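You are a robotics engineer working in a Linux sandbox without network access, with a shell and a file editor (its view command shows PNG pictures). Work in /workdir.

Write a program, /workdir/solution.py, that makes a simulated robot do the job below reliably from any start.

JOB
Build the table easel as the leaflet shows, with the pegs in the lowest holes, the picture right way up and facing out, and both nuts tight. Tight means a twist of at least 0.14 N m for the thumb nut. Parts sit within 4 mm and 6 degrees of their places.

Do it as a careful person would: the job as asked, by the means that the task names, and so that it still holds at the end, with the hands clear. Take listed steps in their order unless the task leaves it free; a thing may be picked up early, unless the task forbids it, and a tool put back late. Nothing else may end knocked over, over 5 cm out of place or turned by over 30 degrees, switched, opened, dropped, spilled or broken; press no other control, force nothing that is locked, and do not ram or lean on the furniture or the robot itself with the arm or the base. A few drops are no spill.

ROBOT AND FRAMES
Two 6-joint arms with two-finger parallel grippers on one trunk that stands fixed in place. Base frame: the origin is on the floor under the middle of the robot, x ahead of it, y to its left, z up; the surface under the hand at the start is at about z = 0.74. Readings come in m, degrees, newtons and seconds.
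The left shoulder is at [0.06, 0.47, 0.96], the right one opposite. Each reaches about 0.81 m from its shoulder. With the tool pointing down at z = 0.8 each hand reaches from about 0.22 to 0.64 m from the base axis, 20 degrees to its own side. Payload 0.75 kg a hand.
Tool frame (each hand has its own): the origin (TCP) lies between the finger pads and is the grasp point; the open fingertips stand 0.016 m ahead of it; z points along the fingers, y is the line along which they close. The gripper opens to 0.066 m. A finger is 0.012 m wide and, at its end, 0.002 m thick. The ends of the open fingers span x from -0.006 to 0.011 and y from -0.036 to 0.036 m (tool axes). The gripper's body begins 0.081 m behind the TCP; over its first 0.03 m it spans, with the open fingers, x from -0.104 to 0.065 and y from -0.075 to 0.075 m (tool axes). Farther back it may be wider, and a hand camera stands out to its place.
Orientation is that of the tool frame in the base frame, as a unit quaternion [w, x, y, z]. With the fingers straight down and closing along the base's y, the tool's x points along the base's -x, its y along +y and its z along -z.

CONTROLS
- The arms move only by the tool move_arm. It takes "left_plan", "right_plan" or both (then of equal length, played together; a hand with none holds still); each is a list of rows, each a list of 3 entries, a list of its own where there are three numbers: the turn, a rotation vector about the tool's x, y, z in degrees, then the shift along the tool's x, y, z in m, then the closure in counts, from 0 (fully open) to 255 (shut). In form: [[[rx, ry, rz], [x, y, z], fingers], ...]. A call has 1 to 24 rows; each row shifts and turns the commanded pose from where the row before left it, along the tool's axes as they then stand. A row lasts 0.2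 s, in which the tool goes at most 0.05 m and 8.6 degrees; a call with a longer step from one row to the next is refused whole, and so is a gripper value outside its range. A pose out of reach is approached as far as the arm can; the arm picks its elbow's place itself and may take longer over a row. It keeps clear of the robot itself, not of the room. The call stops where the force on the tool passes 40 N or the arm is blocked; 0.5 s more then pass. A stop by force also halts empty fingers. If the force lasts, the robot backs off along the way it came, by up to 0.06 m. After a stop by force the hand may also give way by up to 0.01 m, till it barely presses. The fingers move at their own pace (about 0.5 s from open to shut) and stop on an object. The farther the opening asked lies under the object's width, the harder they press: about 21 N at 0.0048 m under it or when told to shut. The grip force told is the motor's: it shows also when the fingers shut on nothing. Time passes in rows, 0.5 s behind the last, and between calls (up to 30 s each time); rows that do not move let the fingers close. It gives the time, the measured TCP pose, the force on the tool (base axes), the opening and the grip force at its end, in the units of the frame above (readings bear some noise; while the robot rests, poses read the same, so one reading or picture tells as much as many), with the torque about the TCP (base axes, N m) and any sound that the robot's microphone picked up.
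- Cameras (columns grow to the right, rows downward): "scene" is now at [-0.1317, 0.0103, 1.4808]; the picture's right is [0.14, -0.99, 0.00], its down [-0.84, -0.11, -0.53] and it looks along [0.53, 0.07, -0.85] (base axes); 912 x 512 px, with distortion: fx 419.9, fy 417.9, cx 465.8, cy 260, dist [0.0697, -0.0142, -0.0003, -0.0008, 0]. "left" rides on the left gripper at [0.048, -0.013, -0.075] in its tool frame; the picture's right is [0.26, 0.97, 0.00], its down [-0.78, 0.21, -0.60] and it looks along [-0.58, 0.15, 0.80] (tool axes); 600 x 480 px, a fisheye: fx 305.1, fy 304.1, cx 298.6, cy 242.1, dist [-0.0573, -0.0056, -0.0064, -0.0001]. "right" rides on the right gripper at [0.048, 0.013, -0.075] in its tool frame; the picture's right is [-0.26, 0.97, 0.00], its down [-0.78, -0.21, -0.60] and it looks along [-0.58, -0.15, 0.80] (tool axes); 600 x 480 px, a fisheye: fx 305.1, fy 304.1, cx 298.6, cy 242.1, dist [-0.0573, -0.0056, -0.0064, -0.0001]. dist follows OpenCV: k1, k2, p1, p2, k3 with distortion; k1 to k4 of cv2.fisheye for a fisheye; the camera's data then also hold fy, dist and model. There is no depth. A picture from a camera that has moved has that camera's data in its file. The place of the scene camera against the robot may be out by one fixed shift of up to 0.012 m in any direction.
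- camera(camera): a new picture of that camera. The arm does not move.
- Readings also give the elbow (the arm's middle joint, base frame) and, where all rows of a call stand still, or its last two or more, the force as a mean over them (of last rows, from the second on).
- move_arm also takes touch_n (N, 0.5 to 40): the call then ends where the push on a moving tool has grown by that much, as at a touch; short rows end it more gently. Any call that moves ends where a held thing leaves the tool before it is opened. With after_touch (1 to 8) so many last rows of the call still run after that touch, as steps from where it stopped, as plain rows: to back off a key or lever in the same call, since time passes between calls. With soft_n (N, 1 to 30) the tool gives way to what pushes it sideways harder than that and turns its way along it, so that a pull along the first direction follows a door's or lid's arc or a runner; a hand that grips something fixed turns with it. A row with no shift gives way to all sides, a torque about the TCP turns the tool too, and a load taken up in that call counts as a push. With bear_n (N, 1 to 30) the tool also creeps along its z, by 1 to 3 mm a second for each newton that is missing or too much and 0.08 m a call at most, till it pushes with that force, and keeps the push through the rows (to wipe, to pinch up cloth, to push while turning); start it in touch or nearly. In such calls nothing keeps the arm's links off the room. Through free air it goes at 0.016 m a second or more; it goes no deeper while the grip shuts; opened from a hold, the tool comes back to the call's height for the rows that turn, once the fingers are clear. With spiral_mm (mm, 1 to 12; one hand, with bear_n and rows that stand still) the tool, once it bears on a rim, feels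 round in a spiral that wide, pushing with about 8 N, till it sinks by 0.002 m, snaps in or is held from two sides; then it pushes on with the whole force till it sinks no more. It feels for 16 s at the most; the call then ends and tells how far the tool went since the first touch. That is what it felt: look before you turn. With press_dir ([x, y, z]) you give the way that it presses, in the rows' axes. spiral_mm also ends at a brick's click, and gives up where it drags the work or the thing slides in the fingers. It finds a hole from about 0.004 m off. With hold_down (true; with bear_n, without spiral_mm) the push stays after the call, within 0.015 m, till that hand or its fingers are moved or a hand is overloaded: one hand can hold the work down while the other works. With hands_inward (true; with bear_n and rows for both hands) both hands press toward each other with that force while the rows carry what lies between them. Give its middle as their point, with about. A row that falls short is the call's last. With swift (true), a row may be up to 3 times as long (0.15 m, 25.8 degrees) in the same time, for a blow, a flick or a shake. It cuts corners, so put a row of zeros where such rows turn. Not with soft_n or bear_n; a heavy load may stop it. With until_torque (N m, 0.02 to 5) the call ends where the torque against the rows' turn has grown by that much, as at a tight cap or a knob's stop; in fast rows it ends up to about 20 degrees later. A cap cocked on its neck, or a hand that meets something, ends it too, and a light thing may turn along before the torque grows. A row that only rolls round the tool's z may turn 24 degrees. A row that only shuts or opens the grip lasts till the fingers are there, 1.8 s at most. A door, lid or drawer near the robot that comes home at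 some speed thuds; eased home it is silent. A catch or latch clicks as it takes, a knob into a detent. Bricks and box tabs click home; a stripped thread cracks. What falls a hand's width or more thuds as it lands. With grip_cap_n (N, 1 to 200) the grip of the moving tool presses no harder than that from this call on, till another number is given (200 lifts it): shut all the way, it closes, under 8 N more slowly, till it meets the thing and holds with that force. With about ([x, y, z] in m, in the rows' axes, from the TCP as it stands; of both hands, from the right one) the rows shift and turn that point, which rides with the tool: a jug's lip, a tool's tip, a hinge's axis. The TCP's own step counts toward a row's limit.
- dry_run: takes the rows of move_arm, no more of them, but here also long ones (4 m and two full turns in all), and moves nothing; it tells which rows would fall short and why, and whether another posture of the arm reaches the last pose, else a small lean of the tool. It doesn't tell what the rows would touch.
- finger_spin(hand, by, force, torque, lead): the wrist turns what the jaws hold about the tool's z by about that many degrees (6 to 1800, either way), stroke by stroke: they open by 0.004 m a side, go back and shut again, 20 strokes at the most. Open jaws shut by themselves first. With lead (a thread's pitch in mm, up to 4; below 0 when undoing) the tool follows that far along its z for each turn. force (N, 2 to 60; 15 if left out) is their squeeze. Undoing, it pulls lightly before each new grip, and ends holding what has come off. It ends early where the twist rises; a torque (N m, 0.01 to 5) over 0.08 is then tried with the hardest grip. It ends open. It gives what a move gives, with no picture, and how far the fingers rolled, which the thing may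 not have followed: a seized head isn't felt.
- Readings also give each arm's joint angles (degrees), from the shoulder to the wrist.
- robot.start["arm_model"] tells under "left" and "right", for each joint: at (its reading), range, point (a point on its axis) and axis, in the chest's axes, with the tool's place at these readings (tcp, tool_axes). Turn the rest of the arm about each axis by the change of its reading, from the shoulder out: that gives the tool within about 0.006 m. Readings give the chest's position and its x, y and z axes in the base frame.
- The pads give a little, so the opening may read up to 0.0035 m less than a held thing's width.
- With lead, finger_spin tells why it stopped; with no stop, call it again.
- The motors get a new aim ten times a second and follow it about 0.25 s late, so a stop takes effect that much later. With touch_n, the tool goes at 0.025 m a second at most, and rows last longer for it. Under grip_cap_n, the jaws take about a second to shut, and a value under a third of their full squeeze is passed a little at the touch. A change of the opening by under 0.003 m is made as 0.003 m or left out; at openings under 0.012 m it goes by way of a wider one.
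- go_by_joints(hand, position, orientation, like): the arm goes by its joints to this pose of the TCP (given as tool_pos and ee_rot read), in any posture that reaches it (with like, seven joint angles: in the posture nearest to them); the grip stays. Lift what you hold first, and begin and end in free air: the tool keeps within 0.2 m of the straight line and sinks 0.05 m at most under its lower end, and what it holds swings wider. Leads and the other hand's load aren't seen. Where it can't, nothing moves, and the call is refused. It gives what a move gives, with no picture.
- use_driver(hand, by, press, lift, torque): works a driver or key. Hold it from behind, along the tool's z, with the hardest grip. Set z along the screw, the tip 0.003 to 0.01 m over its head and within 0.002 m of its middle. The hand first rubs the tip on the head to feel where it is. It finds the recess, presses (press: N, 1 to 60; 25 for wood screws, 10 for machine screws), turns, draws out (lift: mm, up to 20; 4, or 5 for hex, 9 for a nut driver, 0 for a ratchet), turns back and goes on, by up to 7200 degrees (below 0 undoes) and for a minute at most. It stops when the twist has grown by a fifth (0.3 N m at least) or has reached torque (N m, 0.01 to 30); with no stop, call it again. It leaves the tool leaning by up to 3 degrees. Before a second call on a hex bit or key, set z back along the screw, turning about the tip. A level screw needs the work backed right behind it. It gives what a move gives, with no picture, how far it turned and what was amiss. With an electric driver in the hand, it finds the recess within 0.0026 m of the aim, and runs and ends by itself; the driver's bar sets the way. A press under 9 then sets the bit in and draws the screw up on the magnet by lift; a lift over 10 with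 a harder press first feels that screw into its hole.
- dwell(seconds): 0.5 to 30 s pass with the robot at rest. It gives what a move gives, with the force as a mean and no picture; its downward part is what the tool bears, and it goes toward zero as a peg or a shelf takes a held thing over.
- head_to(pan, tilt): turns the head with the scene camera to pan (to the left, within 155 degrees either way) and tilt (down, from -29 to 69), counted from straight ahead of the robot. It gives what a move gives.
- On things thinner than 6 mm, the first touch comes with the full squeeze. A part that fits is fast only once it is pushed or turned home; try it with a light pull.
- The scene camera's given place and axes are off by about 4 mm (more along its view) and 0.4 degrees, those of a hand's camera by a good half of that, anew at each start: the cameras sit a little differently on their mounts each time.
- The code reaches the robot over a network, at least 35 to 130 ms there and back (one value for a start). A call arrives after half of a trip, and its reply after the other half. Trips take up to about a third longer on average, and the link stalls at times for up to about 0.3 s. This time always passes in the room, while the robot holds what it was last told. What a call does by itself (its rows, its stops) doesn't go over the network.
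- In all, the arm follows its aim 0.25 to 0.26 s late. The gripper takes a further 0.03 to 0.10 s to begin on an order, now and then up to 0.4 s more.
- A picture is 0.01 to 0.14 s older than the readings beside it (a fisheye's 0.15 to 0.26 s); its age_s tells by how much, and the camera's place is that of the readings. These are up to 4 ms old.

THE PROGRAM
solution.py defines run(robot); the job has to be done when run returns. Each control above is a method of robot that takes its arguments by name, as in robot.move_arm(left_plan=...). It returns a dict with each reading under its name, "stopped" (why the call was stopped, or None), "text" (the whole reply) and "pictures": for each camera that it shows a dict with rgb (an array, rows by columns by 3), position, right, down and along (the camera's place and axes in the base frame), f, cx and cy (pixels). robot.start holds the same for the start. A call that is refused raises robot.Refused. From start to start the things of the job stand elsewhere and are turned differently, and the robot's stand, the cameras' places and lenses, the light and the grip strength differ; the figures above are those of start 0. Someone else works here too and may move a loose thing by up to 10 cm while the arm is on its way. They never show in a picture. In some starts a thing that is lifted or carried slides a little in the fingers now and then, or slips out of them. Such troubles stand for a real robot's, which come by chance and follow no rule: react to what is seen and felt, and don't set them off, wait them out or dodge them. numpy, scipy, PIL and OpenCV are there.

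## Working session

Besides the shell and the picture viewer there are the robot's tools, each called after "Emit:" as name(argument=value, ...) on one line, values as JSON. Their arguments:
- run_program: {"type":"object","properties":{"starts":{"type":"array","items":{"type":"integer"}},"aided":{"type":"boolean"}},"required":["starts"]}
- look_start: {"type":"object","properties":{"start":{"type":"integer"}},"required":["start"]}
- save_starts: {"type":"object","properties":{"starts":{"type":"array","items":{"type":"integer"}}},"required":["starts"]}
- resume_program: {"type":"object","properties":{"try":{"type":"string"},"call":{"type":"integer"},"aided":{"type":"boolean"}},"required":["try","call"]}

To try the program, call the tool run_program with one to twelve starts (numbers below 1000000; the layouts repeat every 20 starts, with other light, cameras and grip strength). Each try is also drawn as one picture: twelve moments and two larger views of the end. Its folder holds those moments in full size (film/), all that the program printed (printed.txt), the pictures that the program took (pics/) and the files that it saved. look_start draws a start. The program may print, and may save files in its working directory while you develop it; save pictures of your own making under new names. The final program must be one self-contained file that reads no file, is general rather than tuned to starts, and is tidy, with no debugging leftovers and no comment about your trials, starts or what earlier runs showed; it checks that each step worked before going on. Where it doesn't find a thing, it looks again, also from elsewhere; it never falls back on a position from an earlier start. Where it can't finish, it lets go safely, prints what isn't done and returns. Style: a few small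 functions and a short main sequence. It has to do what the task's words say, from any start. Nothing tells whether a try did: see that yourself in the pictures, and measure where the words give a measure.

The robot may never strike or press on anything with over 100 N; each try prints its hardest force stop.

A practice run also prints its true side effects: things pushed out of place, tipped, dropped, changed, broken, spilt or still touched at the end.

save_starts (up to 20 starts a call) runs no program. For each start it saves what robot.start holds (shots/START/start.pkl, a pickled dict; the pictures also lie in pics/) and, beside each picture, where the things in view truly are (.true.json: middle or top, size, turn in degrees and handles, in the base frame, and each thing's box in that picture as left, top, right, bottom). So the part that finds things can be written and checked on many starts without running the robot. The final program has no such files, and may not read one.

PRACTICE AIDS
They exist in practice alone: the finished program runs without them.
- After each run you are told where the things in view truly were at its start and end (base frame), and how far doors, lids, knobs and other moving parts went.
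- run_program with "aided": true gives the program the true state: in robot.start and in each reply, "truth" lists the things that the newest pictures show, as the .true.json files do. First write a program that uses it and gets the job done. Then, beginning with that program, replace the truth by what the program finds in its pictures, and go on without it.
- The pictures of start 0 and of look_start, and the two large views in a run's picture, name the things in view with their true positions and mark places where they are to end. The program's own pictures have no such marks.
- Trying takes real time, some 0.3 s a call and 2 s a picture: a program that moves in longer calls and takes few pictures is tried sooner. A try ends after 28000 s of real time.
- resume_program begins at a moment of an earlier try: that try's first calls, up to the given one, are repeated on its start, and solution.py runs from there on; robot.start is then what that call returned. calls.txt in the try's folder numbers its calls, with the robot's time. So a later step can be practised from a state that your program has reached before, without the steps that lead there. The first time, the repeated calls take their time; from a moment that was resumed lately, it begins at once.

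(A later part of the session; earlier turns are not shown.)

```bash
cd /workdir; cat src/d_move.py src/e_world.py
```

```text
# ---------------------------------------------------------------- the arms

WOBBLE = (0.6, 0.6, 0.6, 0.12, 0.12, 0.12)
SWING = np.array([9, 9, 7, 4, 5, 3])
OPEN, PAD = 66.0, np.array([3.8, 0, 16.4])


class Obstacles:
    """A snapshot of (shape, pose) pairs to keep clear of."""

    def __init__(self, placed):
        self.faces, self.starts = planes(placed)
        self.points = np.vstack([at(T, shape.probes) for shape, T in placed]).astype(np.float32)

    def gap(self, placed):
        """The least distance to these (shape, pose) pairs, up to 30 mm."""
        points = np.vstack([at(T, shape.probes) for shape, T in placed]).astype(np.float32)
        near = self.points[((self.points > points.min(0) - 30) & (self.points < points.max(0) + 30)).all(1)]
        return min(np.maximum.reduceat(faces[:, :3] @ spots.T + faces[:, 3:], starts).min(initial=30)
                   for spots, (faces, starts) in ((points, (self.faces, self.starts)), (near, planes(placed))))


def slack(q):
    """How many degrees the joints are from their limits and the palm from the forearm. A straight elbow is unsteady."""
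    return min((q - LOW).min(), (HIGH - q).min(), HIGH[4] + 25 * np.cos(q[5] * RAD) - q[4], (q[2] - 14) / 5)


class Arm:
    def __init__(self, cell, name, side):
        self.cell, self.name, self.side = cell, name, side
        self.mount = pose((60, 470 * side, 960))
        self.links = [Frame(None, self.mount, (5, 5, 2, 0.1, 0.1, 0))]
        for (_, axis), sigma, shape in zip(LINKS, (1.5, 0.8, 0.8, 4, 2, 2), (None, UPPER_ARM, FOREARM, None, None, None)):
            self.links.append(Frame(self.links[-1], pose(), np.r_[0, 0, 0, axis * sigma], shape))
        self.hand = Frame(self.links[-1], pose(), WOBBLE, PALM)
        self.jaws = [Frame(self.hand, pose(), 0, shape) for shape in FINGERS + KNUCKLES]
        self.bulk = [self.links[2], self.links[3], self.hand] + self.jaws
        self.q, self.held, self.opening, self.trim = np.zeros(6), None, OPEN, np.zeros((2, 6))
        self.strained = False
        self.read(cell.robot.start)
        seat = inv(self.hand.T) @ camera_pose(cell.robot.start["pictures"][name])
        self.eye = Frame(self.hand, seat, (2.5, 2.5, 2.5, 0.25, 0.25, 0.25))
        self.clasp = Frame(self.hand, pose(PAD - Z * 5))
        self.stalk = Frame(self.hand, pose(Y * seat[1, 3]), 0, STALK)

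    def read(self, reply):
        """Takes over the readings; the tool's position refines the rounded joint angles."""
        self.angles = reply[self.name + "_joint angles"]
        q = np.delete(self.angles, 2) * np.where([1, 0, 0, 1, 0, 1], -self.side, 1)
        poses = chain(self.mount, q)
        J, miss = jacobian(poses, poses[-1][:3, 3])[0], np.multiply(reply[self.name + "_tool_pos"], 1000) - poses[-1][:3, 3]
        q = q + J.T @ np.linalg.solve(J @ J.T + 20 * np.eye(3), miss)
        self.hand.forget(np.exp(-norm(q - self.q) / 40), WOBBLE)
        self.q, self.width = q, reply[self.name + "_grip_width"] * 1000
        self.torque = reply[self.name + "_wrist_torque"]
        for link, (offset, axis), angle in zip(self.links[1:], LINKS, q):
            link.nominal = pose(offset, axis * angle)
        for jaw, side in zip(self.jaws, (1, -1, 1, -1)):
            jaw.nominal = pose(Y * side * self.width / 2)

    @property
    def bias(self):
        """What the joints' true angles have over their readings."""
        return np.array([Frame.error[link.slot][3:].sum() for link in self.links[1:]])

    def solve(self, T):
        """The joint readings at which the tool truly has this pose, or None."""
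        q = inverse(inv(self.links[0].T) @ T @ inv(self.hand.offset))
        return None if q is None or slack(q - self.bias) < 0 else q - self.bias

    def posture(self, T):
        q = self.solve(T)
        if q is None:
            raise Trouble(f"the {self.name} arm does not reach")
        return q

    def tool(self, q):
        return chain(self.links[0].T, q + self.bias)[-1] @ self.hand.offset

    def grasper(self, T, width):
        """The (shape, pose) pairs of the hand at this pose and opening."""
        jaws = [(jaw.shape, T @ pose(Y * side * width / 2)) for jaw, side in zip(self.jaws, (1, -1, 1, -1))]
        return [(PALM, T), (STALK, T @ self.stalk.nominal)] + jaws

    def body(self, q, width, cargo=()):
        """The same with the forearm, at these readings, and with (shape, pose) pairs given in the tool's frame."""
        poses = chain(self.links[0].T, q + self.bias)
        T = poses[-1] @ self.hand.offset
        return [(FOREARM, poses[2])] + self.grasper(T, width) + [(shape, T @ load) for shape, load in cargo]

    @property
    def load(self):
        """The held part's pose in the tool's frame."""
        return inv(self.hand.T) @ self.held.T

    def pivoted(self, angle):
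        """The same after the part has pivoted between the pads."""
        return self.clasp.nominal @ turn(Y * angle) @ inv(self.clasp.nominal) @ self.load

    @property
    def cargo(self):
        """The room that the held part takes up."""
        return [(self.held.shape, self.pivoted(angle)) for angle in (-7, 7) if self.held]

    def lead(self, q, way):
        """How far the aim has to lie ahead of joints that move this way, for their sag and friction."""
        poses = chain(pose(), q * (0, 1, 1, 1, 1, 1))
        weight = 0.008 * poses[2][0, 3] + 0.011 * at(poses[5], -Z * 140)[0]
        sag = np.array([0, -0.15 * weight, -0.1, 0, 0, 0])
        friction = np.array([0.15, 0.15 + 0.17 * abs(weight), 0.4, 0.25, 0.25, 0.25])
        return sag + self.trim[0] + way * (friction + self.trim[1])

    def anchor(self):
        """Commands the present pose outright, so that the aim from which the rows count is known."""
        T = chain(self.mount, self.q + self.lead(self.q, np.zeros(6)))[-1]
        position, (x, y, z, w) = T[:3, 3].round(1), Rotation.from_matrix(T[:3, :3]).as_quat().round(4)
        self.aim = pose(position, Rotation.from_quat([x, y, z, w]).as_rotvec() / RAD)
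        with suppress(self.cell.robot.Refused):
            self.cell.note(self.cell.robot.go_by_joints(hand=self.name, position=(position / 1000).tolist(),
                                                        orientation=[w, x, y, z], like=self.angles))

    def rows_to(self, q, way):
        """Rows that bring the aim there; they are rounded as the robot rounds them."""
        goal, rows = chain(self.mount, q + self.lead(q, way))[-1], []
        step = inv(self.aim) @ goal
        for left in range(int(max(norm(step[:3, 3]) / 45, norm(spin_of(step)) / 8)) + 1, 0, -1):
            step = inv(self.aim) @ goal
            spin, shift = (spin_of(step) / left).round(2), (step[:3, 3] / left).round(1)
            self.aim = self.aim @ pose(shift, spin)
            rows.append([spin.tolist(), (shift / 1000).tolist(), self.closure])
        return rows

    @property
    def closure(self):
        return int(np.clip(round(255 * (1 - self.opening / OPEN)), 0, 255))

    def send(self, rows, **options):
        for first in range(0, len(rows), 24):
            reply = {"stopped": "refused"}
            with suppress(self.cell.robot.Refused):
                reply = self.cell.note(self.cell.robot.move_arm(**{self.name + "_plan": rows[first:first + 24]}, **options))
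            if reply["stopped"] or any(words in reply["text"] for words in ("now the measured", "out of reach")):
                self.aim = chain(self.mount, self.q)[-1]
                raise Trouble(f"the {self.name} arm fell short: {reply['stopped'] or 'out of reach'}")

    def drive(self, path, learn=False):
        """Follows joint waypoints, one for each row. With learn, the way is free and the miss trims the lead."""
        rows, last, way = [], self.q, np.zeros(6)
        for q in path:
            moving = abs(q - last) * SWING > 0.3
            new = np.where(moving, np.sign(q - last), way)
            if len(path) > 1 and new[1] != way[1]:
                rows += self.rows_to(last, new)
            last, way = np.where(moving, q, last), new
            rows += self.rows_to(last, way)
        self.strained = True
        self.send(rows)
        if learn:
            miss = np.clip(last - self.q, -0.6, 0.6) * 0.2
            self.trim = np.clip(self.trim * 0.97 + [miss * abs(way), miss * way], -0.8, 0.8)

    def follow(self, poses, learn=False):
        self.drive([self.posture(T) for T in poses], learn)

    def slide(self, T, pace=8, learn=False):
        self.follow(line(self.hand.T, T, pace), learn)

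    def nudge(self, T, point, learn=False):
        """A short move of this point of the tool. The shoulder sticks and slips, so the other joints stand in for it."""
        q = self.posture(T)
        if norm(at(T, point) - at(self.hand.T, point)) > 12:
            return self.slide(T, learn=learn)
        poses = chain(self.mount, q)
        shift, spin = jacobian(poses, at(poses[-1], point))
        J = np.vstack([shift, spin * 0.3])
        spared = np.insert(np.linalg.lstsq(np.delete(J, 1, 1), J[:, 1], rcond=None)[0], 1, -1) * (q[1] - self.q[1])
        self.drive([q + spared * (norm(spin @ spared) < 1 and abs(spared).max() < 3)], learn)

    def settle(self, T, point, within, tries=6):
        """Moves the tool through free air till this point of it is where the pose would have it."""
        for _ in range(tries):
            if norm(at(self.hand.T, point) - at(T, point)) < within and norm(spin_of(inv(T) @ self.hand.T)) < 1.2:
                return
            self.nudge(T, point, learn=True)

    def press(self, T, way, depth):
        """Aims at a pose with the soft joints strained, so that the fingertips bear along way on what they touch."""
        q = self.posture(T)
        poses = chain(self.mount, q)
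        J = jacobian(poses, at(poses[-1], PAD))[0]
        self.drive([q + J.T @ way * depth / norm(J.T @ way) ** 2])

    def rest(self):
        """Takes the strain off the joints, so that they do not creep."""
        if self.strained:
            self.strained = False
            self.send(self.rows_to(self.q, np.zeros(6)))

    def grip(self, opening, force=200):
        self.opening = opening
        self.send([[[0, 0, 0], [0, 0, 0], self.closure]], grip_cap_n=force)

    def hold(self, part, grasp):
        """Takes the part as gripped. The pads centre and square it; only along them may it be off the planned grasp."""
        miss, self.held = inv(self.clasp.nominal) @ inv(self.hand.T) @ part.T @ grasp @ self.clasp.nominal, part
        self.clasp.forget(0, (0.3, 0.3, 0.3, 0.6, 0.3, 0.6))
        part.put(self.clasp, pose(miss[:3, 3] * (1, 0, 1), spin_of(miss) * Y) @ inv(grasp @ self.clasp.nominal), 0)

    def route(self, goal):
        """Joint waypoints of a free way to the goal, from two random trees. A held part stays over the table."""
        obstacles, cargo = self.cell.obstacles(self, self.held), self.cargo
        ends = [(q, obstacles.gap(self.body(q, self.width, cargo))) for q in (self.q, goal)]

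        def inset(q):
            return at(self.tool(q) @ cargo[0][1], cargo[0][0].middle)[0] - self.cell.brink if cargo else 0

        def free(a, b):
            for q in rng.permutation(np.linspace(a, b, int(norm((b - a) * SWING) / 14) + 2)[1:]):
                margin = min([16] + [gap - 2 + norm((q - end) * SWING) / 12 for end, gap in ends])
                if slack(q) < least_slack or inset(q) < least_inset or obstacles.gap(self.body(q, self.width, cargo)) < margin:
                    return False
            return True

        least_slack, least_inset = min(0, slack(self.q)), min(0, inset(self.q), inset(goal)) - 25
        trees, path = ([[self.q]], [[goal]]), [self.q, goal] if free(self.q, goal) else None
        for attempt in range(0 if path else 600):
            own, other = trees[attempt % 2], trees[1 - attempt % 2]
            stem = own[rng.integers(len(own))]
            q = stem[-1] + rng.random() * 0.5 * (other[0][0] - stem[-1]) + rng.normal((0, -40, -20, 0, 0, 0), 70) / SWING
            if free(stem[-1], q):
                own.append(stem + [q])
                twig = min(other, key=lambda t: norm((t[-1] - q) * SWING))
                if free(q, twig[-1]):
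                    path = (own[-1] + twig[::-1])[::-1 if attempt % 2 else 1]
                    break
        if not path:
            raise Trouble(f"no free way for the {self.name} arm")
        for k in range(len(path) - 2, 0, -1):
            if free(path[k - 1], path[k + 1]):
                del path[k]
        return path

    def travel(self, goal):
        path, pace = self.route(goal), 22 if self.held else 32
        self.drive([q for a, b in zip(path, path[1:]) for q in np.linspace(a, b, int(norm((b - a) * SWING) / pace) + 2)[1:]])
        self.drive([goal], learn=True)

    def visit(self, goals):
        """Goes to the first of these postures to which there is a way."""
        for goal in goals[:4]:
            with suppress(Trouble):
                return self.travel(goal)
# ---------------------------------------------------------------- the work place

PLATFORM = Shape([box((-200, 182), (-700, 700), (600, 835))] + pair(drum(85, 836, 930, 8) + X * 60, 470), spacing=25)
SURROUNDINGS = Shape([box((-200, 600), (-900, 700), (-60, -9)), box((205, 315), (-255, -115), (-9, 18)),
                      box((-200, 200), (-900, -470), (-9, 70)), box((-500, 600), (670, 800), (-9, 700)),
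                      box((480, 600), (-900, 700), (-9, 700)), box((-100, 600), (-900, 700), (660, 700)),
                      np.vstack([box((180, 450), (-50, 520), [-9]), box((235, 450), (-50, 520), [265])])], spacing=25)
SNUG = (0.6, 0.6, 0.2, 0.2, 0.2, 0.3)


class Cell:
    """The robot and what it knows of the things before it."""

    def __init__(self, robot):
        self.robot, self.lenses = robot, robot.start["pictures"]
        self.left, self.right = self.arms = Arm(self, "left", 1), Arm(self, "right", -1)
        self.head = Frame(None, camera_pose(self.lenses["scene"]), (6, 6, 6, 0.35, 0.35, 0.35))
        self.platform = Frame(None, pose(), 0, PLATFORM)
        self.board = board = Frame(None, pose((420, 0, 749)), (70, 50, 1, 0, 0, 2), BOARD)
        self.base = Frame(board, pose(X * 30), SNUG, BASE)
        self.stand = Frame(self.base, BEAM @ pose(-Z * MORTISE_DEPTH))
        self.uprights = [Frame(board, pose((125, y, 20), -Y * 90), 0.3, UPRIGHT) for y in (165, 215)]
        self.pegs = [Frame(board, pose((35.5, y, 27.8), -Y * 94), (0.4, 0.4, 0.6, 1, 1.5, 0), PEG) for y in (287, 343)]
        self.clamp = Frame(board, pose((-3.5, -265, 9.5)), SNUG, CLAMP)
        self.canvas = Frame(board, pose((125, -265, 0)), SNUG, CANVAS)
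        self.scene = [board, self.base, self.clamp, self.canvas] + self.uprights + self.pegs
        self.ledge, self.rail, self.pot, *self.nuts = [
            Frame(board, pose((x, y, 0)), 0, shape)
            for shape, x, y in [(LEDGE, -100, -265), (RAIL, 60, -265), (POT, 0, 340)] + [(NUT, -50, 340)] * 2]
        self.homes, self.taken_from, self.views = {}, [], []

    def note(self, reply):
        for arm in self.arms:
            arm.read(reply)
        return reply

    @property
    def easel(self):
        return [part for part in self.scene if part.parent in (self.base, self.stand, *self.uprights)]

    @property
    def holder(self):
        return next((arm for arm in self.arms if arm.held), None)

    @property
    def brink(self):
        """The least x at which a thing that falls stays on the table."""
        return self.board.T[0, 3] - 120

    def other(self, arm):
        return self.right if arm is self.left else self.left

    def obstacles(self, arm, *ignored, also=()):
        """What this arm has to keep clear of; with no arm, only the things."""
        things = self.scene + [self.platform] + (self.other(arm).bulk + [self.other(arm).stalk] if arm else [])
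        return Obstacles([(t.shape, t.T) for t in things if t not in ignored] + [(SURROUNDINGS, self.board.T), *also])

    def view(self, arm=None):
        """A new picture from an arm's camera or from the head."""
        name = arm.name if arm else "scene"
        picture = self.robot.camera(camera=name)["pictures"][name]
        blockers = self.left.bulk + self.right.bulk + [a.stalk for a in self.arms if a is not arm] + [self.platform]
        return View(picture, arm.eye if arm else self.head, blockers)

    def look(self, arms, *groups):
        """Takes pictures with these arms; fits these (bodies, doubts) in turn, then all the other things."""
        for arm in arms:
            arm.rest()
        views = [self.view(arm) for arm in arms]
        shares = [refit(views, bodies, self.scene, doubts) for bodies, doubts in groups]
        fit(views, [b for b in self.scene if not any(b in bodies for bodies, _ in groups)], self.scene)
        self.views = [view.fix() for view in views]
        return shares

    def viewpoints(self, arm, point, distances, obstacles, margin, count, side=None):
        """Free postures from which the arm's camera has the point in the clear part of its picture, with their views."""
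        seat, found = inv(arm.hand.T) @ arm.eye.T, []
        side, spread = (Z * 0.4 + unit(arm.mount[:3, 3] - point) * 0.7, 0.8) if side is None else (side, 0.15)
        sight = inv(aimed(seat[:3, 3], (-0.33, -seat[1, 3] / 130, 0.94), Y))
        for _ in range(150 * count):
            back = unit(rng.normal(side, spread))
            q = arm.solve(aimed(point + back * rng.uniform(*distances), rng.normal(-back, 0.12), rng.normal(size=3)) @ sight)
            if back[2] > -0.1 and q is not None and slack(q) > 4 and obstacles.gap(arm.body(q, OPEN)) > margin:
                view = View(self.lenses[arm.name], None, None)
                view.fixed = arm.tool(q) @ seat, [p for p in arm.body(q, OPEN) if p[0] is not STALK] + [(b.shape, b.T) for b in self.other(arm).bulk]
                found.append((q, view))
                if len(found) == count:
                    break
        return found

    def park(self, arm):
        home = arm.posture(aimed((290, 490 * arm.side, 1010), (0.1, 0, -1), Y))
        if abs(arm.q - home).max() > 4:
            arm.travel(home)
```

```bash
cd /workdir; cat src/f_find.py src/g_plan.py
```

```text
# ---------------------------------------------------------------- finding things

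FLAT = np.zeros(3)
RESTS = {LEDGE: [(FLAT, 0), (Y * 169, 18.8), (-Y * 90, 36.8)],
         CLAMP: [(FLAT, 9.5), (Y * 7, 2.5), (Y * 180, 13.5), (-Y * 90, 33)],
         RAIL: [(FLAT, 0), (FLAT, 9), (Y * 90, 11)],
         CANVAS: [(FLAT, 0)],
         POT: [(FLAT, 0), (Y * 87, 21)],
         PEG: [(Y * 78.4, 7.8), (X * 180, 18)],
         NUT: [(FLAT, 0), (X * 180, 15), (Y * 90, 13.5)],
         UPRIGHT: [(spin, height) for spin in (Y * 90, np.full(3, 69.28)) for height in (8, 20)]}


def guesses(cell, shape, views, centre, reach):
    """Resting poses round the centre (in the board's frame), the likeliest first."""
    board, found, steps = cell.board.T, [], np.arange(-reach, reach + 1, 5.0)
    spots = np.array([(x, y, -9 * (abs(x) > 165 or abs(y) > 405)) for x in steps + centre[0] for y in steps + centre[1]])
    for spin, height in RESTS[shape]:
        round_ = shape in (POT, NUT, PEG) and not spin[1]
        for yaw in [0] if round_ else np.arange(0, 360, np.clip(500 / np.ptp(shape.corners, axis=0).max(), 4, 20)):
            T, score = pose(Z * height, Z * yaw) @ turn(spin), 0
            T = pose(-at(T, shape.middle) * (1, 1, 0)) @ T
            for view in views:
                k = np.flatnonzero(shape.outline(at(inv(board @ pose((*centre[:2], 0)) @ T), view.T[:3, 3])))
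                k = k[np.linspace(0, len(k) - 1, 40).astype(int)]
                points = at(board, at(T, shape.points[k]) + spots[:, None])
                pixels = view.project(points)
                along = view.project(points + shape.along[k] @ (board @ T)[:3, :3].T) - pixels
                score += view.edge_strength(pixels, along[..., ::-1] * (1, -1), 2).mean(1)
            found += [(score[k], pose(spots[k]) @ T) for k in np.argsort(-score)[:40 if round_ else 3]]
    return [T for _, T in sorted(found, key=lambda f: -f[0])]


def meadow(cell, views, T):
    """How much greener than its top the bottom of a canvas's front looks at this pose; a little if it does not show."""
    others, tints = [(body.shape, body.T) for body in cell.scene], []
    for heights in ((18, 26, 34), (93, 101, 109)):
        points = at(T, box([-7.7], range(-75, 76, 10), heights))
        colours = [view.picture["rgb"][int(v), int(u)] for view in views if unit(points[24] - view.T[:3, 3]) @ T[:3, 0] > 0.3
                   for u, v in view.project(points[view.shows(points, others)])]
        if len(colours) < 20:
            return 0.4
        tints.append(np.log(np.median(colours, 0) + 1) @ (-1, 2, -1))
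    return tints[0] - tints[1]


def orient_canvas(cell, views):
    """Tells the canvas's front and bottom by the meadow in its picture."""
    canvas = cell.canvas
    flips = [canvas.T @ flip for flip in (pose(), turn(Z * 180), pose(Z * 127, X * 180), pose(Z * 127, Y * 180))]
    log('meadow',[round(meadow(cell,views,T),2) for T in flips])
    T = max(flips, key=lambda T: meadow(cell, views, T) + 0.01 * (T[0, 0] + T[2, 2]))
    canvas.lay(cell.board, inv(cell.board.T) @ T, SNUG)


def dark(views, point):
    """Whether the point looks dark in one of the pictures."""
    pixels = [view.project(point).clip(0, view.size - 1).astype(int) for view in views]
    return any(view.image[v, u].mean() < 0.7 * view.image.mean() for view, (u, v) in zip(views, pixels))


def locate(cell, part, views, centre, reach):
    """Tries to make out a part round the centre, lying flat or else tilted, and puts it in the scene."""
    shape, tried, best = part.shape, [], (0.58 if part.shape.black else 0.66, None, None)
    obstacles, board = cell.obstacles(None, cell.board), Obstacles([(BOARD, cell.board.T)])
    tilt = 14 if shape in (POT, NUT, PEG) else 3
    for T in guesses(cell, shape, views, centre, reach):
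        if len(tried) == 8:
            break
        if shape.black and not dark(views, at(cell.board.T @ T, Z * 9)):
            continue
        alike = any(norm(at(T, shape.corners) - at(old, shape.corners), axis=1).max() < 12 for old in tried)
        taken = any(norm(at(other.T, other.shape.middle) - at(cell.board.T @ T, shape.middle)) < 18 for other in cell.scene[1:])
        if not alike and not taken and obstacles.gap([(shape, cell.board.T @ pose(Z * 4) @ T)]) > -5:
            tried.append(T)
            for sigma, doubt in (((4, 4, 0.5, 0.5, 0.5, 3), 0), ((4, 4, 4, tilt, tilt, 3), 0.06)):
                part.lay(cell.board, T, sigma)
                share, count = fit(views, [part], cell.scene + [part])[part]
                score = share * count / (count + 25) - doubt + 0.1 * min(0, board.gap([(shape, part.T)]) + 2)
                if score > best[0]:
                    best = score, inv(cell.board.T) @ part.T, np.minimum(sigma, (1.5,) * 3 + (3, 3, 1))
    if best[1] is not None:
        part.lay(cell.board, *best[1:])
        fit(views, [part], cell.scene + [part])
        cell.scene.append(part)
        if part is cell.canvas:
            orient_canvas(cell, views)
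    log('locate',names(cell)[part],round(best[0],2),six(inv(cell.board.T)@part.T))
    return part in cell.scene


def seek(cell, part, centre, reach):
    """Looks for a part round the centre from ever new sides."""
    if part in cell.scene:
        cell.scene.remove(part)
    point, views, last = at(cell.board.T, (*centre[:2], 0)), [], inv(cell.board.T) @ part.T
    arm = min((a for a in cell.arms if not a.held), key=lambda a: norm(a.mount[:3, 3] - point))
    spots = point + rng.uniform(-reach, reach, (300, 3)) * (1, 1, 0) + Z * 8
    worth, others = np.exp(-(norm(spots - point, axis=1) / reach) ** 2), [(b.shape, b.T) for b in cell.scene]
    cell.park(cell.other(arm))
    arm.grip(OPEN)
    for _ in range(6):
        choice = cell.viewpoints(arm, rng.choice(spots, p=worth / worth.sum()), (190, 330), cell.obstacles(arm), 29, 25)
        ranked = sorted(choice, key=lambda c: -worth @ c[1].shows(spots, others) * (c[1].T[2, 3] > 900)
                        * min([norm(c[1].T[:3, 3] - view.T[:3, 3]) for view in views] + [120]))
        arm.visit([q for q, _ in ranked])
        cell.look([arm])
        views += cell.views
        worth = worth * np.where(views[-1].shows(spots, others), 0.5, 1)
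        if len(views) > 1 and locate(cell, part, views[-3:], centre, reach):
            return
    part.put(cell.board, last, 0)
    raise Trouble("it is not to be found")


def calibrate(cell, arm):
    """Looks at the board from six unlike postures, which shows the arm's true geometry."""
    been, views = [], []
    for y, distances in zip((130, 200, 60, 300, 20, 260), [(330, 380)] * 2 + [(220, 320)] * 4):
        choice = cell.viewpoints(arm, at(cell.board.T, Y * y * arm.side), distances, cell.obstacles(arm), 29, 25)
        ranked = sorted(choice, key=lambda c: -min([norm(c[0] - old) for old in been] + [60]) * (c[1].T[2, 2] < -0.4)
                        * sum(map(len, c[1].edges(cell.scene, cell.scene).values())) ** 0.5)
        arm.visit([q for q, _ in ranked])
        been.append(arm.q)
        cell.look([arm], (arm.jaws[:2], []))
        views += cell.views
    return views


def survey(cell):
    """Calibrates the arms and finds the parts that have no fixed place on the board."""
    fit([cell.view()], cell.scene, cell.scene)
    for arm in cell.arms:
        arm.anchor()
        cell.park(arm)
    loose = {cell.left: [(cell.pot, 150)] + [(nut, 130) for nut in cell.nuts], cell.right: [(cell.ledge, 70), (cell.rail, 70)]}
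    for arm, parts in loose.items():
        views = calibrate(cell, arm)
        for part, reach in parts:
            centre = part.nominal[:3, 3]
            views.sort(key=lambda view: -unit(at(inv(view.T) @ cell.board.T, centre))[2])
            if not locate(cell, part, views[:4], centre, reach):
                with suppress(Trouble):
                    seek(cell, part, centre, reach)
        cell.park(arm)
    orient_canvas(cell, views)
    cell.homes = {part: inv(cell.board.T) @ part.T for part in cell.scene}


# ---------------------------------------------------------------- planning

Grasp = namedtuple("Grasp", "T width cost")
LIFT, HOPELESS = Z * 40, 1000


def pinches(points, closing, toward, leans, width, reach, sides=(1, -1), cost=0):
    """Grasps as tool poses in a part's frame. The fingertips pass the point by reach; the middle is best."""
    return [Grasp(aimed(point, at(turn(closing * lean), toward), closing * side) @ pose(Z * reach - PAD), width,
                  cost + abs(point[1]) / 30) for point, lean, side in product(points, leans, sides)]


TILTS, SLANTS = np.r_[-75:76:15, -52, 52, -67, 67], (-30, 0, 30)
GRASPS = {
    UPRIGHT: [g for closing, toward, side in ((Y, X, -1), (X, Y, 1))
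              for g in pinches([Z * 100, Z * 135], closing, toward, range(-45, 46, 15), 16, 5, [side])],
    PEG: pinches([Z * 11], Y, -Z, np.arange(0, 91, 7.5), 16, 4) + pinches([-Z * 16], Y, Z, (0, 20, 40), 5.9, 4, cost=5),
    POT: pinches([Z * 34], Y, -Z, range(0, 61, 15), 45.5, 5) + pinches([Z * 30], Y, -Z, range(75, 121, 15), 45.5, 5, cost=2),
    NUT: pinches([Z * 11], Y, -Z, range(0, 91, 6), 27.5, 4) + pinches([Z * 8], Y, Z, range(0, 61, 20), 27.5, 3, cost=5),
    LEDGE: pinches(box([-10.3], range(-90, 91, 15), [9]), X, -Z, TILTS, 53, 3)
    + pinches(box([-10.3], (-45, 0, 45), [10]), unit(X - Z * 0.12), -Z - X * 0.12, [0], 53, 3, cost=3)
    + pinches(box([-10.3], (-25, 25), [7]), X, Z, SLANTS, 53, 3, cost=8)
    + pinches(box([5], (-25, 25), [8]), Z, -X, SLANTS, 16, 4, cost=8),
    CLAMP: pinches(box([-8.5], range(-75, 76, 15), [7]), X, -Z, TILTS, 49, 3)
    + pinches(box([-8.5], (-25, 25), [6]), X, Z, SLANTS, 49, 3, cost=8)
    + pinches(box([5], (-25, 25), [6.75]), Z, -X, SLANTS, 13.5, 4, cost=8),
    RAIL: pinches(box([0], range(-70, 71, 14), [7]), X, -Z, TILTS, 22, 3) + pinches([Z * 6], Z, X, TILTS, 12, 4),
    CANVAS: pinches(box([0], (-80, -25, 0, 25, 80), [112]), X, -Z, TILTS, 15, 4)
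    + pinches([Z * 15], X, Z, SLANTS, 15, 4, cost=8),
}
ROUND = [turn(Z * angle) for angle in range(0, 360, 15)]
ALIKE = {UPRIGHT: ROUND[::12], PEG: ROUND, POT: ROUND, NUT: ROUND, LEDGE: ROUND[:1], CLAMP: ROUND[:1], CANVAS: ROUND[:1],
         RAIL: ROUND[::12] + [T @ pose(Z * 12, X * 180) for T in ROUND[::12]]}


def best_turn(arm, obstacles, shape, grasp, T, way):
    """The cost of a grasp at a part that is at T and moves by way, and the cheapest of the part's symmetries."""
    options, best = [], (np.inf, None)
    for S in ALIKE[shape]:
        tool = T @ S @ grasp.T
        if arm.solve(tool) is not None:
            postures = [arm.solve(P) for P in (tool, tool @ pose(-Z * 35), pose(way / 2) @ tool, pose(way) @ tool)]
            if all(q is not None for q in postures):
                options.append((40 / (min(map(slack, postures)) + 1), S, postures))
    for cost, S, postures in sorted(options, key=lambda option: option[0]):
        worst = 0
        for q in postures:
            if cost + worst < best[0]:
                body = arm.body(q, grasp.width + 9)
                bulk, jaws = obstacles.gap(body[:3]), obstacles.gap(body[3:])
                worst = max(worst, 50 / bulk + 10 / jaws if min(bulk / 2, jaws) > 1.5 else np.inf)
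        if cost + worst < best[0]:
            best = cost + worst, S
    return best


def way_out(obstacles, part):
    """The straight move that frees a part: lengthwise if it sticks in or on something, else up."""
    axis = part.T[:3, 2]

    def gap(length):
        return obstacles.gap([(part.shape, pose(axis * length) @ part.T)])

    if gap(0) > -2 or (axis[2] < 0.9 and part.shape is not PEG):
        return LIFT
    return axis * next((length for length in range(32, 240, 8) if gap(length) > 5 or part.shape is PEG), 32)


def meeting(giver, taker, obstacles, shape, first, second):
    """The cost of passing a part between these two grasps, and the pose in the air where that is done."""
    best, brink = (np.inf, None), giver.cell.brink
    hands = Obstacles(giver.grasper(first.T, first.width + 12) + giver.grasper(first.T @ pose(-Z * 20), first.width + 12))
    gap = min(hands.gap(taker.grasper(second.T @ pose(-Z * back), second.width + 16)) for back in (0, 20))
    for _ in range(40 if gap > 7 else 0):
        wanted = [rng.normal((0.4, -0.8 * arm.side, -0.3), 0.35) for arm in (giver, taker)]
        spot, axes = rng.uniform((max(240, brink), -130, 880), (470, 130, 1130)), [first.T[:3, 2], rng.normal(second.T[:3, 2], 0.2)]
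        T = aimed(spot, np.subtract(*wanted), np.add(*wanted)) @ inv(aimed(first.T[:3, 3], np.subtract(*axes), np.add(*axes)))
        postures = [(arm, arm.solve(T @ grasp.T @ pose(-Z * back))) for arm, grasp in ((giver, first), (taker, second)) for back in (0, 40)]
        if all(q is not None for _, q in postures):
            x, _, z = at(T, shape.middle)
            cost = 60 / (min(slack(q) for _, q in postures) + 1) + 20 / gap + max(0, brink - x) / 10 + (z - 900) / 100
            if cost < best[0] and all(obstacles.gap(arm.body(q, OPEN) + [(shape, T)]) > 25 for arm, q in postures):
                best = cost, T
    return best


def plan(cell, part, goal, way):
    """How to get a part to its goal: the cost, an (arm, grasp) or two of them, and the pose where the part is passed.
    A hopeless plan only picks the part up."""
    shape, obstacles, picks, places = part.shape, cell.obstacles(None, part), {}, {}
    holder = cell.holder
    if holder:
        picks[holder, None] = grasp = Grasp(inv(holder.load), holder.width, 0)
        cost, S = best_turn(holder, obstacles, shape, grasp, goal, way)
        if S is not None:
            return cost, [(holder, grasp)], None
    for arm, (k, grasp) in product(cell.arms, enumerate(GRASPS[shape])):
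        cost, S = (0, None) if holder else best_turn(arm, obstacles, shape, grasp, part.T, way_out(obstacles, part))
        if S is not None:
            picks[arm, k] = Grasp(S @ grasp.T, grasp.width, cost + grasp.cost)
        cost, S = best_turn(arm, obstacles, shape, grasp, goal, way)
        if S is not None:
            places[arm, k] = grasp._replace(cost=cost + grasp.cost)
    plans = [(grasp.cost + places[key].cost, [(key[0], grasp)], None) for key, grasp in picks.items() if key in places]
    passes = [(first.cost + second.cost + 8 + rng.random(), giver, first, taker, second._replace(T=S @ second.T))
              for ((giver, _), first), ((taker, _), second) in product(picks.items(), places.items())
              if giver is not taker for S in ALIKE[shape] * (4 if holder else 1)]
    for tried, (cost, giver, first, taker, second) in enumerate(sorted(passes, key=lambda option: option[0])[:3000]):
        if plans and (tried > 300 or cost > min(option[0] for option in plans)):
            break
        extra, T = meeting(giver, taker, obstacles, shape, first, second)
        if T is not None:
            plans.append((cost + extra, [(giver, first), (taker, second)], T))
    if not holder:
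        plans += [(HOPELESS + grasp.cost + 5 * rng.random(), [(arm, grasp)], None) for (arm, _), grasp in picks.items()]
    if not plans:
        raise Trouble("no grasp serves")
    return min(plans, key=lambda option: option[0])
```

```bash
cd /workdir; cat src/h_hand.py src/i_fit.py
```

```text
# ---------------------------------------------------------------- handling

EMPTY = 1.5
SHIFTED, SLID, SLIPPED = (1.5, 1.5, 1.5, 2, 2, 2), (1.2, 0.1, 1.2, 0.3, 2.5, 0.3), (0.5, 0.1, 0.5, 0.3, 1.2, 0.3)


def sight(cell, arms, part, sigma, *others):
    """Looks at a part that may have moved by about sigma, on the table or in the fingers. Gives the shares, its own last."""
    frame = cell.holder.clasp if cell.holder and cell.holder.held is part else part
    shares = cell.look(arms, *others, ([part], [(frame, sigma)]))
    if shares[-1] < (0.4 if part.shape is PEG else 0.55):
        raise Trouble("it is not where it was")
    return shares


def way_back(arm, T, width):
    """The shift in the tool's frame, straight back or aslant, that best gets the hand clear from this pose."""
    obstacles = arm.cell.obstacles(arm)

    def room(shift):
        postures = [arm.solve(T @ pose(shift * share)) for share in (0.3, 0.6, 1)]
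        if any(q is None for q in postures):
            return -np.inf
        *near, far = (obstacles.gap(arm.body(q, width)) for q in postures)
        return 3 * min(*near, 4) + min(far, 16) + min(slack(postures[-1]), 4) - abs(shift[0]) / 30

    return max((at(turn(Y * angle), -Z * length) for length in (35, 48) for angle in range(-45, 46, 15)), key=room)


def pick(cell, arm, part, grasp, force):
    """Grips a part, from where it lies or from the other hand, and lifts it."""
    giver, obstacles = cell.holder, cell.obstacles(arm, part)
    way, planned = way_out(obstacles, part), part.T
    opening = max(np.minimum(OPEN, grasp.width + np.arange(8, 22, 2)),
                  key=lambda w: min(obstacles.gap(arm.grasper(part.T @ grasp.T, w)), (w - grasp.width) / 2))
    arm.grip(opening)
    back = way_back(arm, part.T @ grasp.T, opening)
    arm.travel(arm.posture(part.T @ grasp.T @ pose(back)))
    for share, sigma in ((0.45, SLID if giver else SHIFTED), (0, SLIPPED if giver else 0.4)):
        sight(cell, [arm, giver] if giver else [arm], part, sigma)
        if norm(spin_of(inv(planned) @ part.T)) > 12 or obstacles.gap(arm.grasper(part.T @ grasp.T, opening)[:2]) < 1:
            raise Trouble("it does not lie as it seemed")
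        arm.settle(part.T @ grasp.T @ pose(back * share), PAD, 1 + 2 * share)
    if norm(at(inv(part.T @ grasp.T) @ arm.hand.T, PAD) - PAD) > 4:
        raise Trouble("the fingers do not get at it")
    arm.rest()
    arm.grip(0, force)
    if abs(arm.width + 1.5 - grasp.width) > 4 or arm.width < EMPTY:
        raise Trouble("the fingers missed it")
    arm.hold(part, grasp.T)
    if giver:
        giver.held = None
        withdraw(giver)
    else:
        cell.taken_from = [part.T] if way is LIFT else []
        arm.slide(pose(way) @ arm.hand.T, 5)
    sight(cell, [arm], part, SLID)


def withdraw(arm, margin=12):
    arm.grip(min(OPEN, arm.width + margin))
    arm.slide(arm.hand.T @ pose(way_back(arm, arm.hand.T, arm.width)))


def put_down(cell, arm):
    """Lays the held part back where it lay, or else on a free spot of the board, as level as the grip allows."""
    part, shape, load, options = arm.held, arm.held.shape, arm.load, []
    obstacles, places = cell.obstacles(arm, part), [(pose(Z) @ T @ S, 0) for T in cell.taken_from for S in ALIKE[shape]]
    for (spin, _), _ in product(RESTS[shape], range(1500)):
        tilt = rng.normal(size=3) * rng.choice((0, 0, 10, 30)) * (shape is not CANVAS)
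        T = pose(rng.uniform((-130, -370, 0), (130, 370, 0)), Z * rng.uniform(0, 360)) @ turn(tilt) @ turn(spin) @ rng.choice(ALIKE[shape])
        places.append((cell.board.T @ pose(Z * (1.5 - at(T, shape.corners)[:, 2].min())) @ T, 1 + norm(tilt) / 5))
    for T, cost in places:
        postures = [arm.solve(pose(Z * height) @ T @ inv(load)) for height in (0, 20, 40)]
        if all(q is not None for q in postures):
            room = obstacles.gap(arm.body(postures[0], arm.width + 12))
            if room > 2 and (not cost or obstacles.gap([(shape, pose(Z * 25) @ T)]) > 23):
                options.append((cost + 10 / room + 10 / (min(map(slack, postures)) + 1), T))
    if not options:
        raise Trouble("it cannot be put down")
    T = min(options, key=lambda option: option[0])[1]
    arm.travel(arm.posture(pose(LIFT) @ T @ inv(load)))
    sight(cell, [arm], part, SLIPPED)
    arm.settle(pose(Z * 15) @ T @ inv(arm.load), PAD, 1.5)
    arm.slide(T @ inv(arm.load), 4)
    arm.rest()
    part.lay(cell.board, inv(cell.board.T) @ part.T, SHIFTED)
    arm.held = None
    withdraw(arm)


def fetch(cell, part, goal, way, force):
    """Gets the part into a hand that can bring it to its goal, and gives that arm."""
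    cost, legs, meeting_place = plan(cell, part, goal, way)
    (arm, grasp), (last, last_grasp) = legs[0], legs[-1]
    log('plan',names(cell)[part],round(cost,1),[(a.name,at(g.T,PAD).round(),g.T[:3,2].round(1)) for a,g in legs])
    cell.park(cell.other(arm))
    if not arm.held:
        pick(cell, arm, part, grasp, force)
    if cost > HOPELESS:
        cell.taken_from = []
        raise Trouble("it has to be laid elsewhere first")
    if last is not arm:
        arm.travel(arm.posture(meeting_place @ inv(arm.load)))
        pick(cell, last, part, last_grasp, force)
        cell.park(arm)
    return last


def knowledge(view, body, point, radius, scene):
    """What a view tells about the position of the body's edges near the point, as an information matrix."""
    k = view.edges([body], scene).get(body, np.zeros(0, int))
    k = k[norm(at(body.T, body.shape.points[k]) - point, axis=1) < radius]
    _, normals, slope, _ = view.predict(body, k)
    rows = np.einsum("ni,nij->nj", normals, slope[..., :3])
    return rows.T @ rows * min(1, 30 / (len(k) + 1))


def watch(cell, arm, groups, point, radius, tools):
    """Brings the other arm's camera to where it best adds to this arm's, clear of the tool poses to come."""
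    helper, own = cell.other(arm), View(cell.lenses[arm.name], arm.eye, arm.bulk)
    swept = [p for T in tools if arm.solve(T) is not None for p in arm.body(arm.solve(T), OPEN, arm.cargo)]
    known = [0.3 * np.eye(3) + sum(knowledge(own, b, point, radius, cell.scene) for b in group) / 2 for group in groups]
    choice = cell.viewpoints(helper, point, (100 + radius / 2, 260 + radius), cell.obstacles(helper, also=swept), 20, 50)
    ranked = sorted(choice, key=lambda c: sum(np.trace(inv(info + sum(knowledge(c[1], b, point, radius, cell.scene) for b in group)))
                                              for info, group in zip(known, groups)))
    helper.grip(OPEN)
    helper.visit([q for q, _ in ranked])


def behold(cell, groups, point, radius):
    """Brings the cameras of the empty hands to where they best show these groups of bodies near the point."""
    for arm in sorted(cell.arms, key=lambda arm: -norm(arm.mount[:3, 3] - point)):
        if not cell.other(arm).held:
            watch(cell, arm, groups, point, radius, [])


# ---------------------------------------------------------------- putting parts in their places

Seat = namedtuple("Seat", "bearer pose entry partners radius")
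NUDGED, ROCKED = (1, 1, 0, 0, 0, 0.5), (0, 0, 0.05, 0.15, 0.2, 0.2)
PLAY = {UPRIGHT: (0.05, 0.05, 0.1, 0.15, 0.12, 0.3), PEG: (0.1, 0.1, 0.4, 0.6, 0.6, 0), NUT: (0.15, 0.15, 0.2, 0.2, 0.2, 0),
        POT: (0.2, 0.2, 0.1, 0.2, 0.2, 0), LEDGE: (0.3, 0.3, 0.15, 0.1, 0.4, 0.15), CANVAS: (0.5, 0.4, 0.15, 0.1, 0.3, 0.2),
        CLAMP: (0.4, 0.5, 0.15, 0.1, 0.4, 0.2), RAIL: (0.4, 0.6, 0.1, 0.1, 0.3, 0.3)}
CREEPS = {PEG: 2, NUT: 2, CANVAS: 1}


def between(cell, height, ahead=0):
    """The pose midway between the uprights at this height over their feet."""
    right, left = (at(upright.T, Z * height) for upright in cell.uprights)
    return aimed((left + right) / 2, sum(upright.T[:3, 2] for upright in cell.uprights), left - right) @ pose(-X * ahead)


def stir(cell, arms, part, sigma):
    """Looks at a part and at the easel, which it may have pushed about. The fitted parts move within their play,
    and some creep along one axis. Gives the part's matched share."""
    cell.stand.forget(0.85)
    for other in cell.easel:
        other.forget([1 if axis == CREEPS.get(other.shape) else 0.9 for axis in range(6)])
    doubts = [(other, PLAY[other.shape]) for other in cell.easel if other is not part]
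    posts = [([other], [(other, play)]) for other, play in doubts if other.shape is UPRIGHT]
    rest = [(other, play) for other, play in doubts if other.shape is not UPRIGHT]
    groups = [([cell.base], [(cell.base, NUDGED)])] + [([other for other, _ in rest], rest + [(cell.stand, ROCKED)])] * bool(rest)
    shares = sight(cell, arms, part, sigma, *groups, *posts)
    if shares[0] < 0.45:
        raise Trouble("the base is not where it was")
    return shares[-1]


class Fitting:
    """A held part on the way to its seat. The part may pivot in the fingers; the hand keeps its attitude."""

    def __init__(self, cell, arm, part, seat):
        self.cell, self.arm, self.part, self.seat = cell, arm, part, seat
        self.tip, self.aside, self.origin = Z * part.shape.corners[:, 2].min(), FLAT, cell.base.T[:3, 3]
        goal, obstacles = seat.pose(0), cell.obstacles(None, part)
        for angle in (0, 3, -3):
            grasp = Grasp(inv(arm.pivoted(angle)), arm.width, 0)
            _, S = best_turn(arm, obstacles, part.shape, grasp, goal, goal[:3, 2] * (seat.entry + 15))
            if S is not None:
                part.nominal, self.attitude = part.nominal @ inv(S), S @ grasp.T
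                return
        raise Trouble("it cannot be put in as it is held")

    @property
    def height(self):
        return (inv(self.seat.pose(0)) @ self.part.T)[2, 3]

    def miss(self, point):
        """How far this point of the part lies beside its way."""
        return (at(inv(self.seat.pose(self.height)) @ self.part.T, point) - point - self.aside) * (1, 1, 0)

    def tool(self, height, point, bias=FLAT):
        """The tool's pose at which this point of the part is on its way, at that height."""
        T = self.seat.pose(height) @ self.attitude
        return pose(at(self.seat.pose(height), point + self.aside + bias) - at(T @ self.arm.load, point)) @ T

    def move(self, height, point, bias=FLAT):
        self.arm.nudge(self.tool(height, point, bias), at(self.arm.load, point))

    def look(self):
        stir(self.cell, self.cell.arms, self.part, SLIPPED)
        log('   seen %.1f'%self.height,self.miss(self.tip)[:2],spin_of(inv(self.seat.pose(0))@self.part.T),'base',six(inv(self.cell.board.T)@self.cell.base.T)[[0,1,5]])
        if self.height < self.seat.entry and norm(self.cell.base.T[:3, 3] - self.origin) > 15:
            raise Trouble("it pushes the easel along")

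    def hover(self):
        """Carries the part to before its seat, as near as is safe, and brings the other camera."""
        arm, seat, obstacles = self.arm, self.seat, self.cell.obstacles(self.arm, self.part)
        tools = [self.tool(seat.entry + height, self.tip, -X * ahead) for height in (15, 25, 35, 50) for ahead in (0, 15)]
        postures = [q for q in map(arm.solve, tools) if q is not None and slack(q) > 1] or [arm.posture(tools[0])]
        arm.travel(max(postures, key=lambda q: min(obstacles.gap(arm.body(q, arm.width, arm.cargo)), 6)))
        watch(self.cell, arm, ([self.part], seat.partners), seat.pose(seat.entry)[:3, 3], seat.radius,
              [self.tool(h, self.tip) @ pose(-Z * back) for h in (seat.entry, seat.entry / 2, 0) for back in (0, 35)])
        self.look()
        self.origin = self.cell.base.T[:3, 3]

    def line_up(self, height, within):
        """Brings the part before the opening, turned as straight as there is room for."""
        arm, straight, obstacles = self.arm, inv(self.arm.load), self.cell.obstacles(self.arm, self.part)
        for self.attitude in [straight] + line(straight, self.attitude, 3):
            postures = [arm.solve(self.tool(h, self.tip)) for h in (height, 0)]
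            if all(q is not None and obstacles.gap(arm.body(q, arm.width)[:3]) > 5 for q in postures):
                break
        if norm(spin_of(self.attitude @ arm.load)) > 5:
            raise Trouble("it has turned in the fingers")
        arm.settle(self.tool(height, self.tip), at(arm.load, self.tip), within)

    def enter(self):
        """Sets the part against the opening till it goes in, later also a little aside of where that seems to be."""
        entry = self.seat.entry
        self.line_up(entry + 5, 2)
        self.look()
        if self.part.shape is PEG:
            self.arm.grip(0, 5)
        for attempt in range(14):
            self.aside, bias = at(turn(Z * 137.5 * attempt), X * (0.7 + 0.07 * attempt) * (attempt > 1)), FLAT
            self.line_up(entry + 2.5, 1)
            for _ in range(3):
                log('   at %.1f'%self.height,self.miss(self.tip)[:2])
                if norm(self.miss(self.tip)) < 3:
                    self.move(min(self.height, entry) - 5, self.tip, bias)
                    log('   fk %.1f'%self.height,self.miss(self.tip)[:2])
                    bias = np.clip(bias - 0.5 * self.miss(self.tip), -2, 2)
                self.look()
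                miss = norm(self.miss(self.tip))
                if self.height < entry - min(3.5, entry / 4) and miss < 4:
                    return
                if miss > 1.8:
                    break
            self.move(entry + 3, self.tip)
        raise Trouble("it does not go in")

    def lean(self):
        """Sets the canvas's foot forward, where its weight keeps the ledge from rattling the pegs loose."""
        upright, self.aside = self.seat.pose, FLAT
        self.seat = self.seat._replace(pose=lambda height: upright(height) @ pose(-X * 4, Y * 2.6))
        self.arm.settle(self.tool(4, self.tip), at(self.arm.load, self.tip), 0.7)
        self.look()
        self.arm.settle(self.tool(3, self.tip), at(self.arm.load, self.tip), 0.7)

    def follow_hole(self):
        """Lets a peg pivot in the fingers so that its tip stays in the hole."""
        clasp = self.arm.clasp
        lever = np.cross(clasp.T[:3, 1], at(self.part.T, self.tip) - clasp.T[:3, 3]) * RAD
        Frame.error[clasp.slot][4] -= self.seat.pose(0)[:3, :3] @ self.miss(self.tip) @ lever / (lever @ lever)

    def push_home(self):
        """Slides the part on, in long steps while it runs and short ones while it binds."""
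        step, stalls, bias = 6, 0, FLAT
        while self.height > 1 + stalls / 2:
            before, clasp = self.height, at(inv(self.part.T) @ self.arm.clasp.T, FLAT)
            self.move(max(before - step, -3), clasp, bias)
            log('   fk %.1f'%self.height,self.miss(clasp)[:2])
            bias = np.clip(0.7 * bias - 0.5 * self.miss(clasp), -2, 2)
            if self.part.shape is PEG:
                self.follow_hole()
            self.look()
            runs = before - self.height > 0.5 * min(step, before)
            step, stalls = (min(2 * step, 45), 0) if runs else (6, stalls + 1)
            if stalls > 5 or norm(self.miss(self.tip)) > 6:
                raise Trouble("it binds")

    def back_out(self):
        if self.arm.width > EMPTY and self.height < self.seat.entry + 15:
            way = self.seat.pose(0)[:3, 2] * (self.seat.entry + 15 - self.height)
            self.arm.slide(pose(way) @ self.arm.hand.T, 5)

    def release(self):
        snap(self.cell,'in')
        T, self.arm.held = self.part.T, None
        self.part.put(self.seat.bearer, inv(self.seat.bearer.T) @ T, 0.3)
        self.arm.rest()
        withdraw(self.arm, 9)
        stir(self.cell, self.cell.arms, self.part, 1)
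        self.part.rebase()
        log('final %.1f'%self.height,self.miss(self.tip),spin_of(inv(self.seat.pose(0))@self.part.T),'base',six(inv(self.cell.board.T)@self.cell.base.T))


def seats(cell):
    """Where each part belongs, in the leaflet's order. A seat's pose is a function of the height over it."""
    def on(parent, T):
        return lambda height: parent.T @ T @ pose(Z * height)

    def across(level, entry, partners, ahead=0):
        return Seat(cell.stand, lambda height: between(cell, level + height, ahead), entry or STUD_TIP - level, partners, 95)

    base, uprights, ledge = cell.base, cell.uprights, PEG_HOLE + 7.6
    return {
        cell.pot: Seat(base, on(base, pose((-80, 0, 7.2))), 13.5, [base], 45),
        **{upright: Seat(cell.stand, on(base, BEAM @ pose((0, y, -MORTISE_DEPTH))), MORTISE_DEPTH, [base], 40)
           for upright, y in zip(uprights, (-60, 60))},
        **{peg: Seat(upright, on(upright, pose((-8, 0, PEG_HOLE), -Y * 90)), 25, [upright], 45)
           for peg, upright in zip(cell.pegs, uprights)},
        cell.ledge: across(ledge, None, uprights),
        cell.canvas: across(ledge + 16, 9, [cell.ledge], 18),
        cell.clamp: across(ledge + 16 + 127, None, uprights),
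        cell.rail: across(SHOULDER, None, uprights),
        **{nut: Seat(upright, on(upright, pose(Z * (SHOULDER + 12))), STUD_TIP - SHOULDER - 12, [upright], 30)
           for nut, upright in zip(cell.nuts, uprights)},
    }


def offset(cell, part):
    """A part's pose in the frame of its seat. The canvas leans, so it is measured at its middle."""
    middle = pose(part.shape.middle * (part is cell.canvas))
    return inv(seats(cell)[part].pose(0) @ middle) @ part.T @ middle


def seated(cell, part):
    """Whether a part is in its seat. A nut may still be high on its stud, and what can be pushed home a little off."""
    T, room = offset(cell, part), {NUT: (3, 3, 8.5), PEG: (3, 3, 12), CANVAS: (6, 12, 4)}.get(part.shape, 4)
    return part in cell.easel and (abs(T[:3, 3]) < room).all() and T[2, 2] > np.cos(12 * RAD)


def mount(cell, part):
    seat = seats(cell)[part]
    goal = seat.pose(0)
    arm = fetch(cell, part, goal, goal[:3, 2] * (seat.entry + 15), 10 if part.shape is POT else 200)
    snap(cell,'held')
    fitting = Fitting(cell, arm, part, seat)
    fitting.hover()
    try:
        fitting.enter()
        if part is cell.canvas:
            fitting.lean()
        if part.shape is not NUT:
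            fitting.push_home()
    except Trouble as trouble:
        log('in mount:',trouble,'h %.1f'%fitting.height)
        if fitting.height > 3 or norm(fitting.miss(FLAT)) > 3 or arm.width < EMPTY:
            fitting.back_out()
            raise
    fitting.release()
    if not seated(cell, part):
        raise Trouble("it does not sit right")
```

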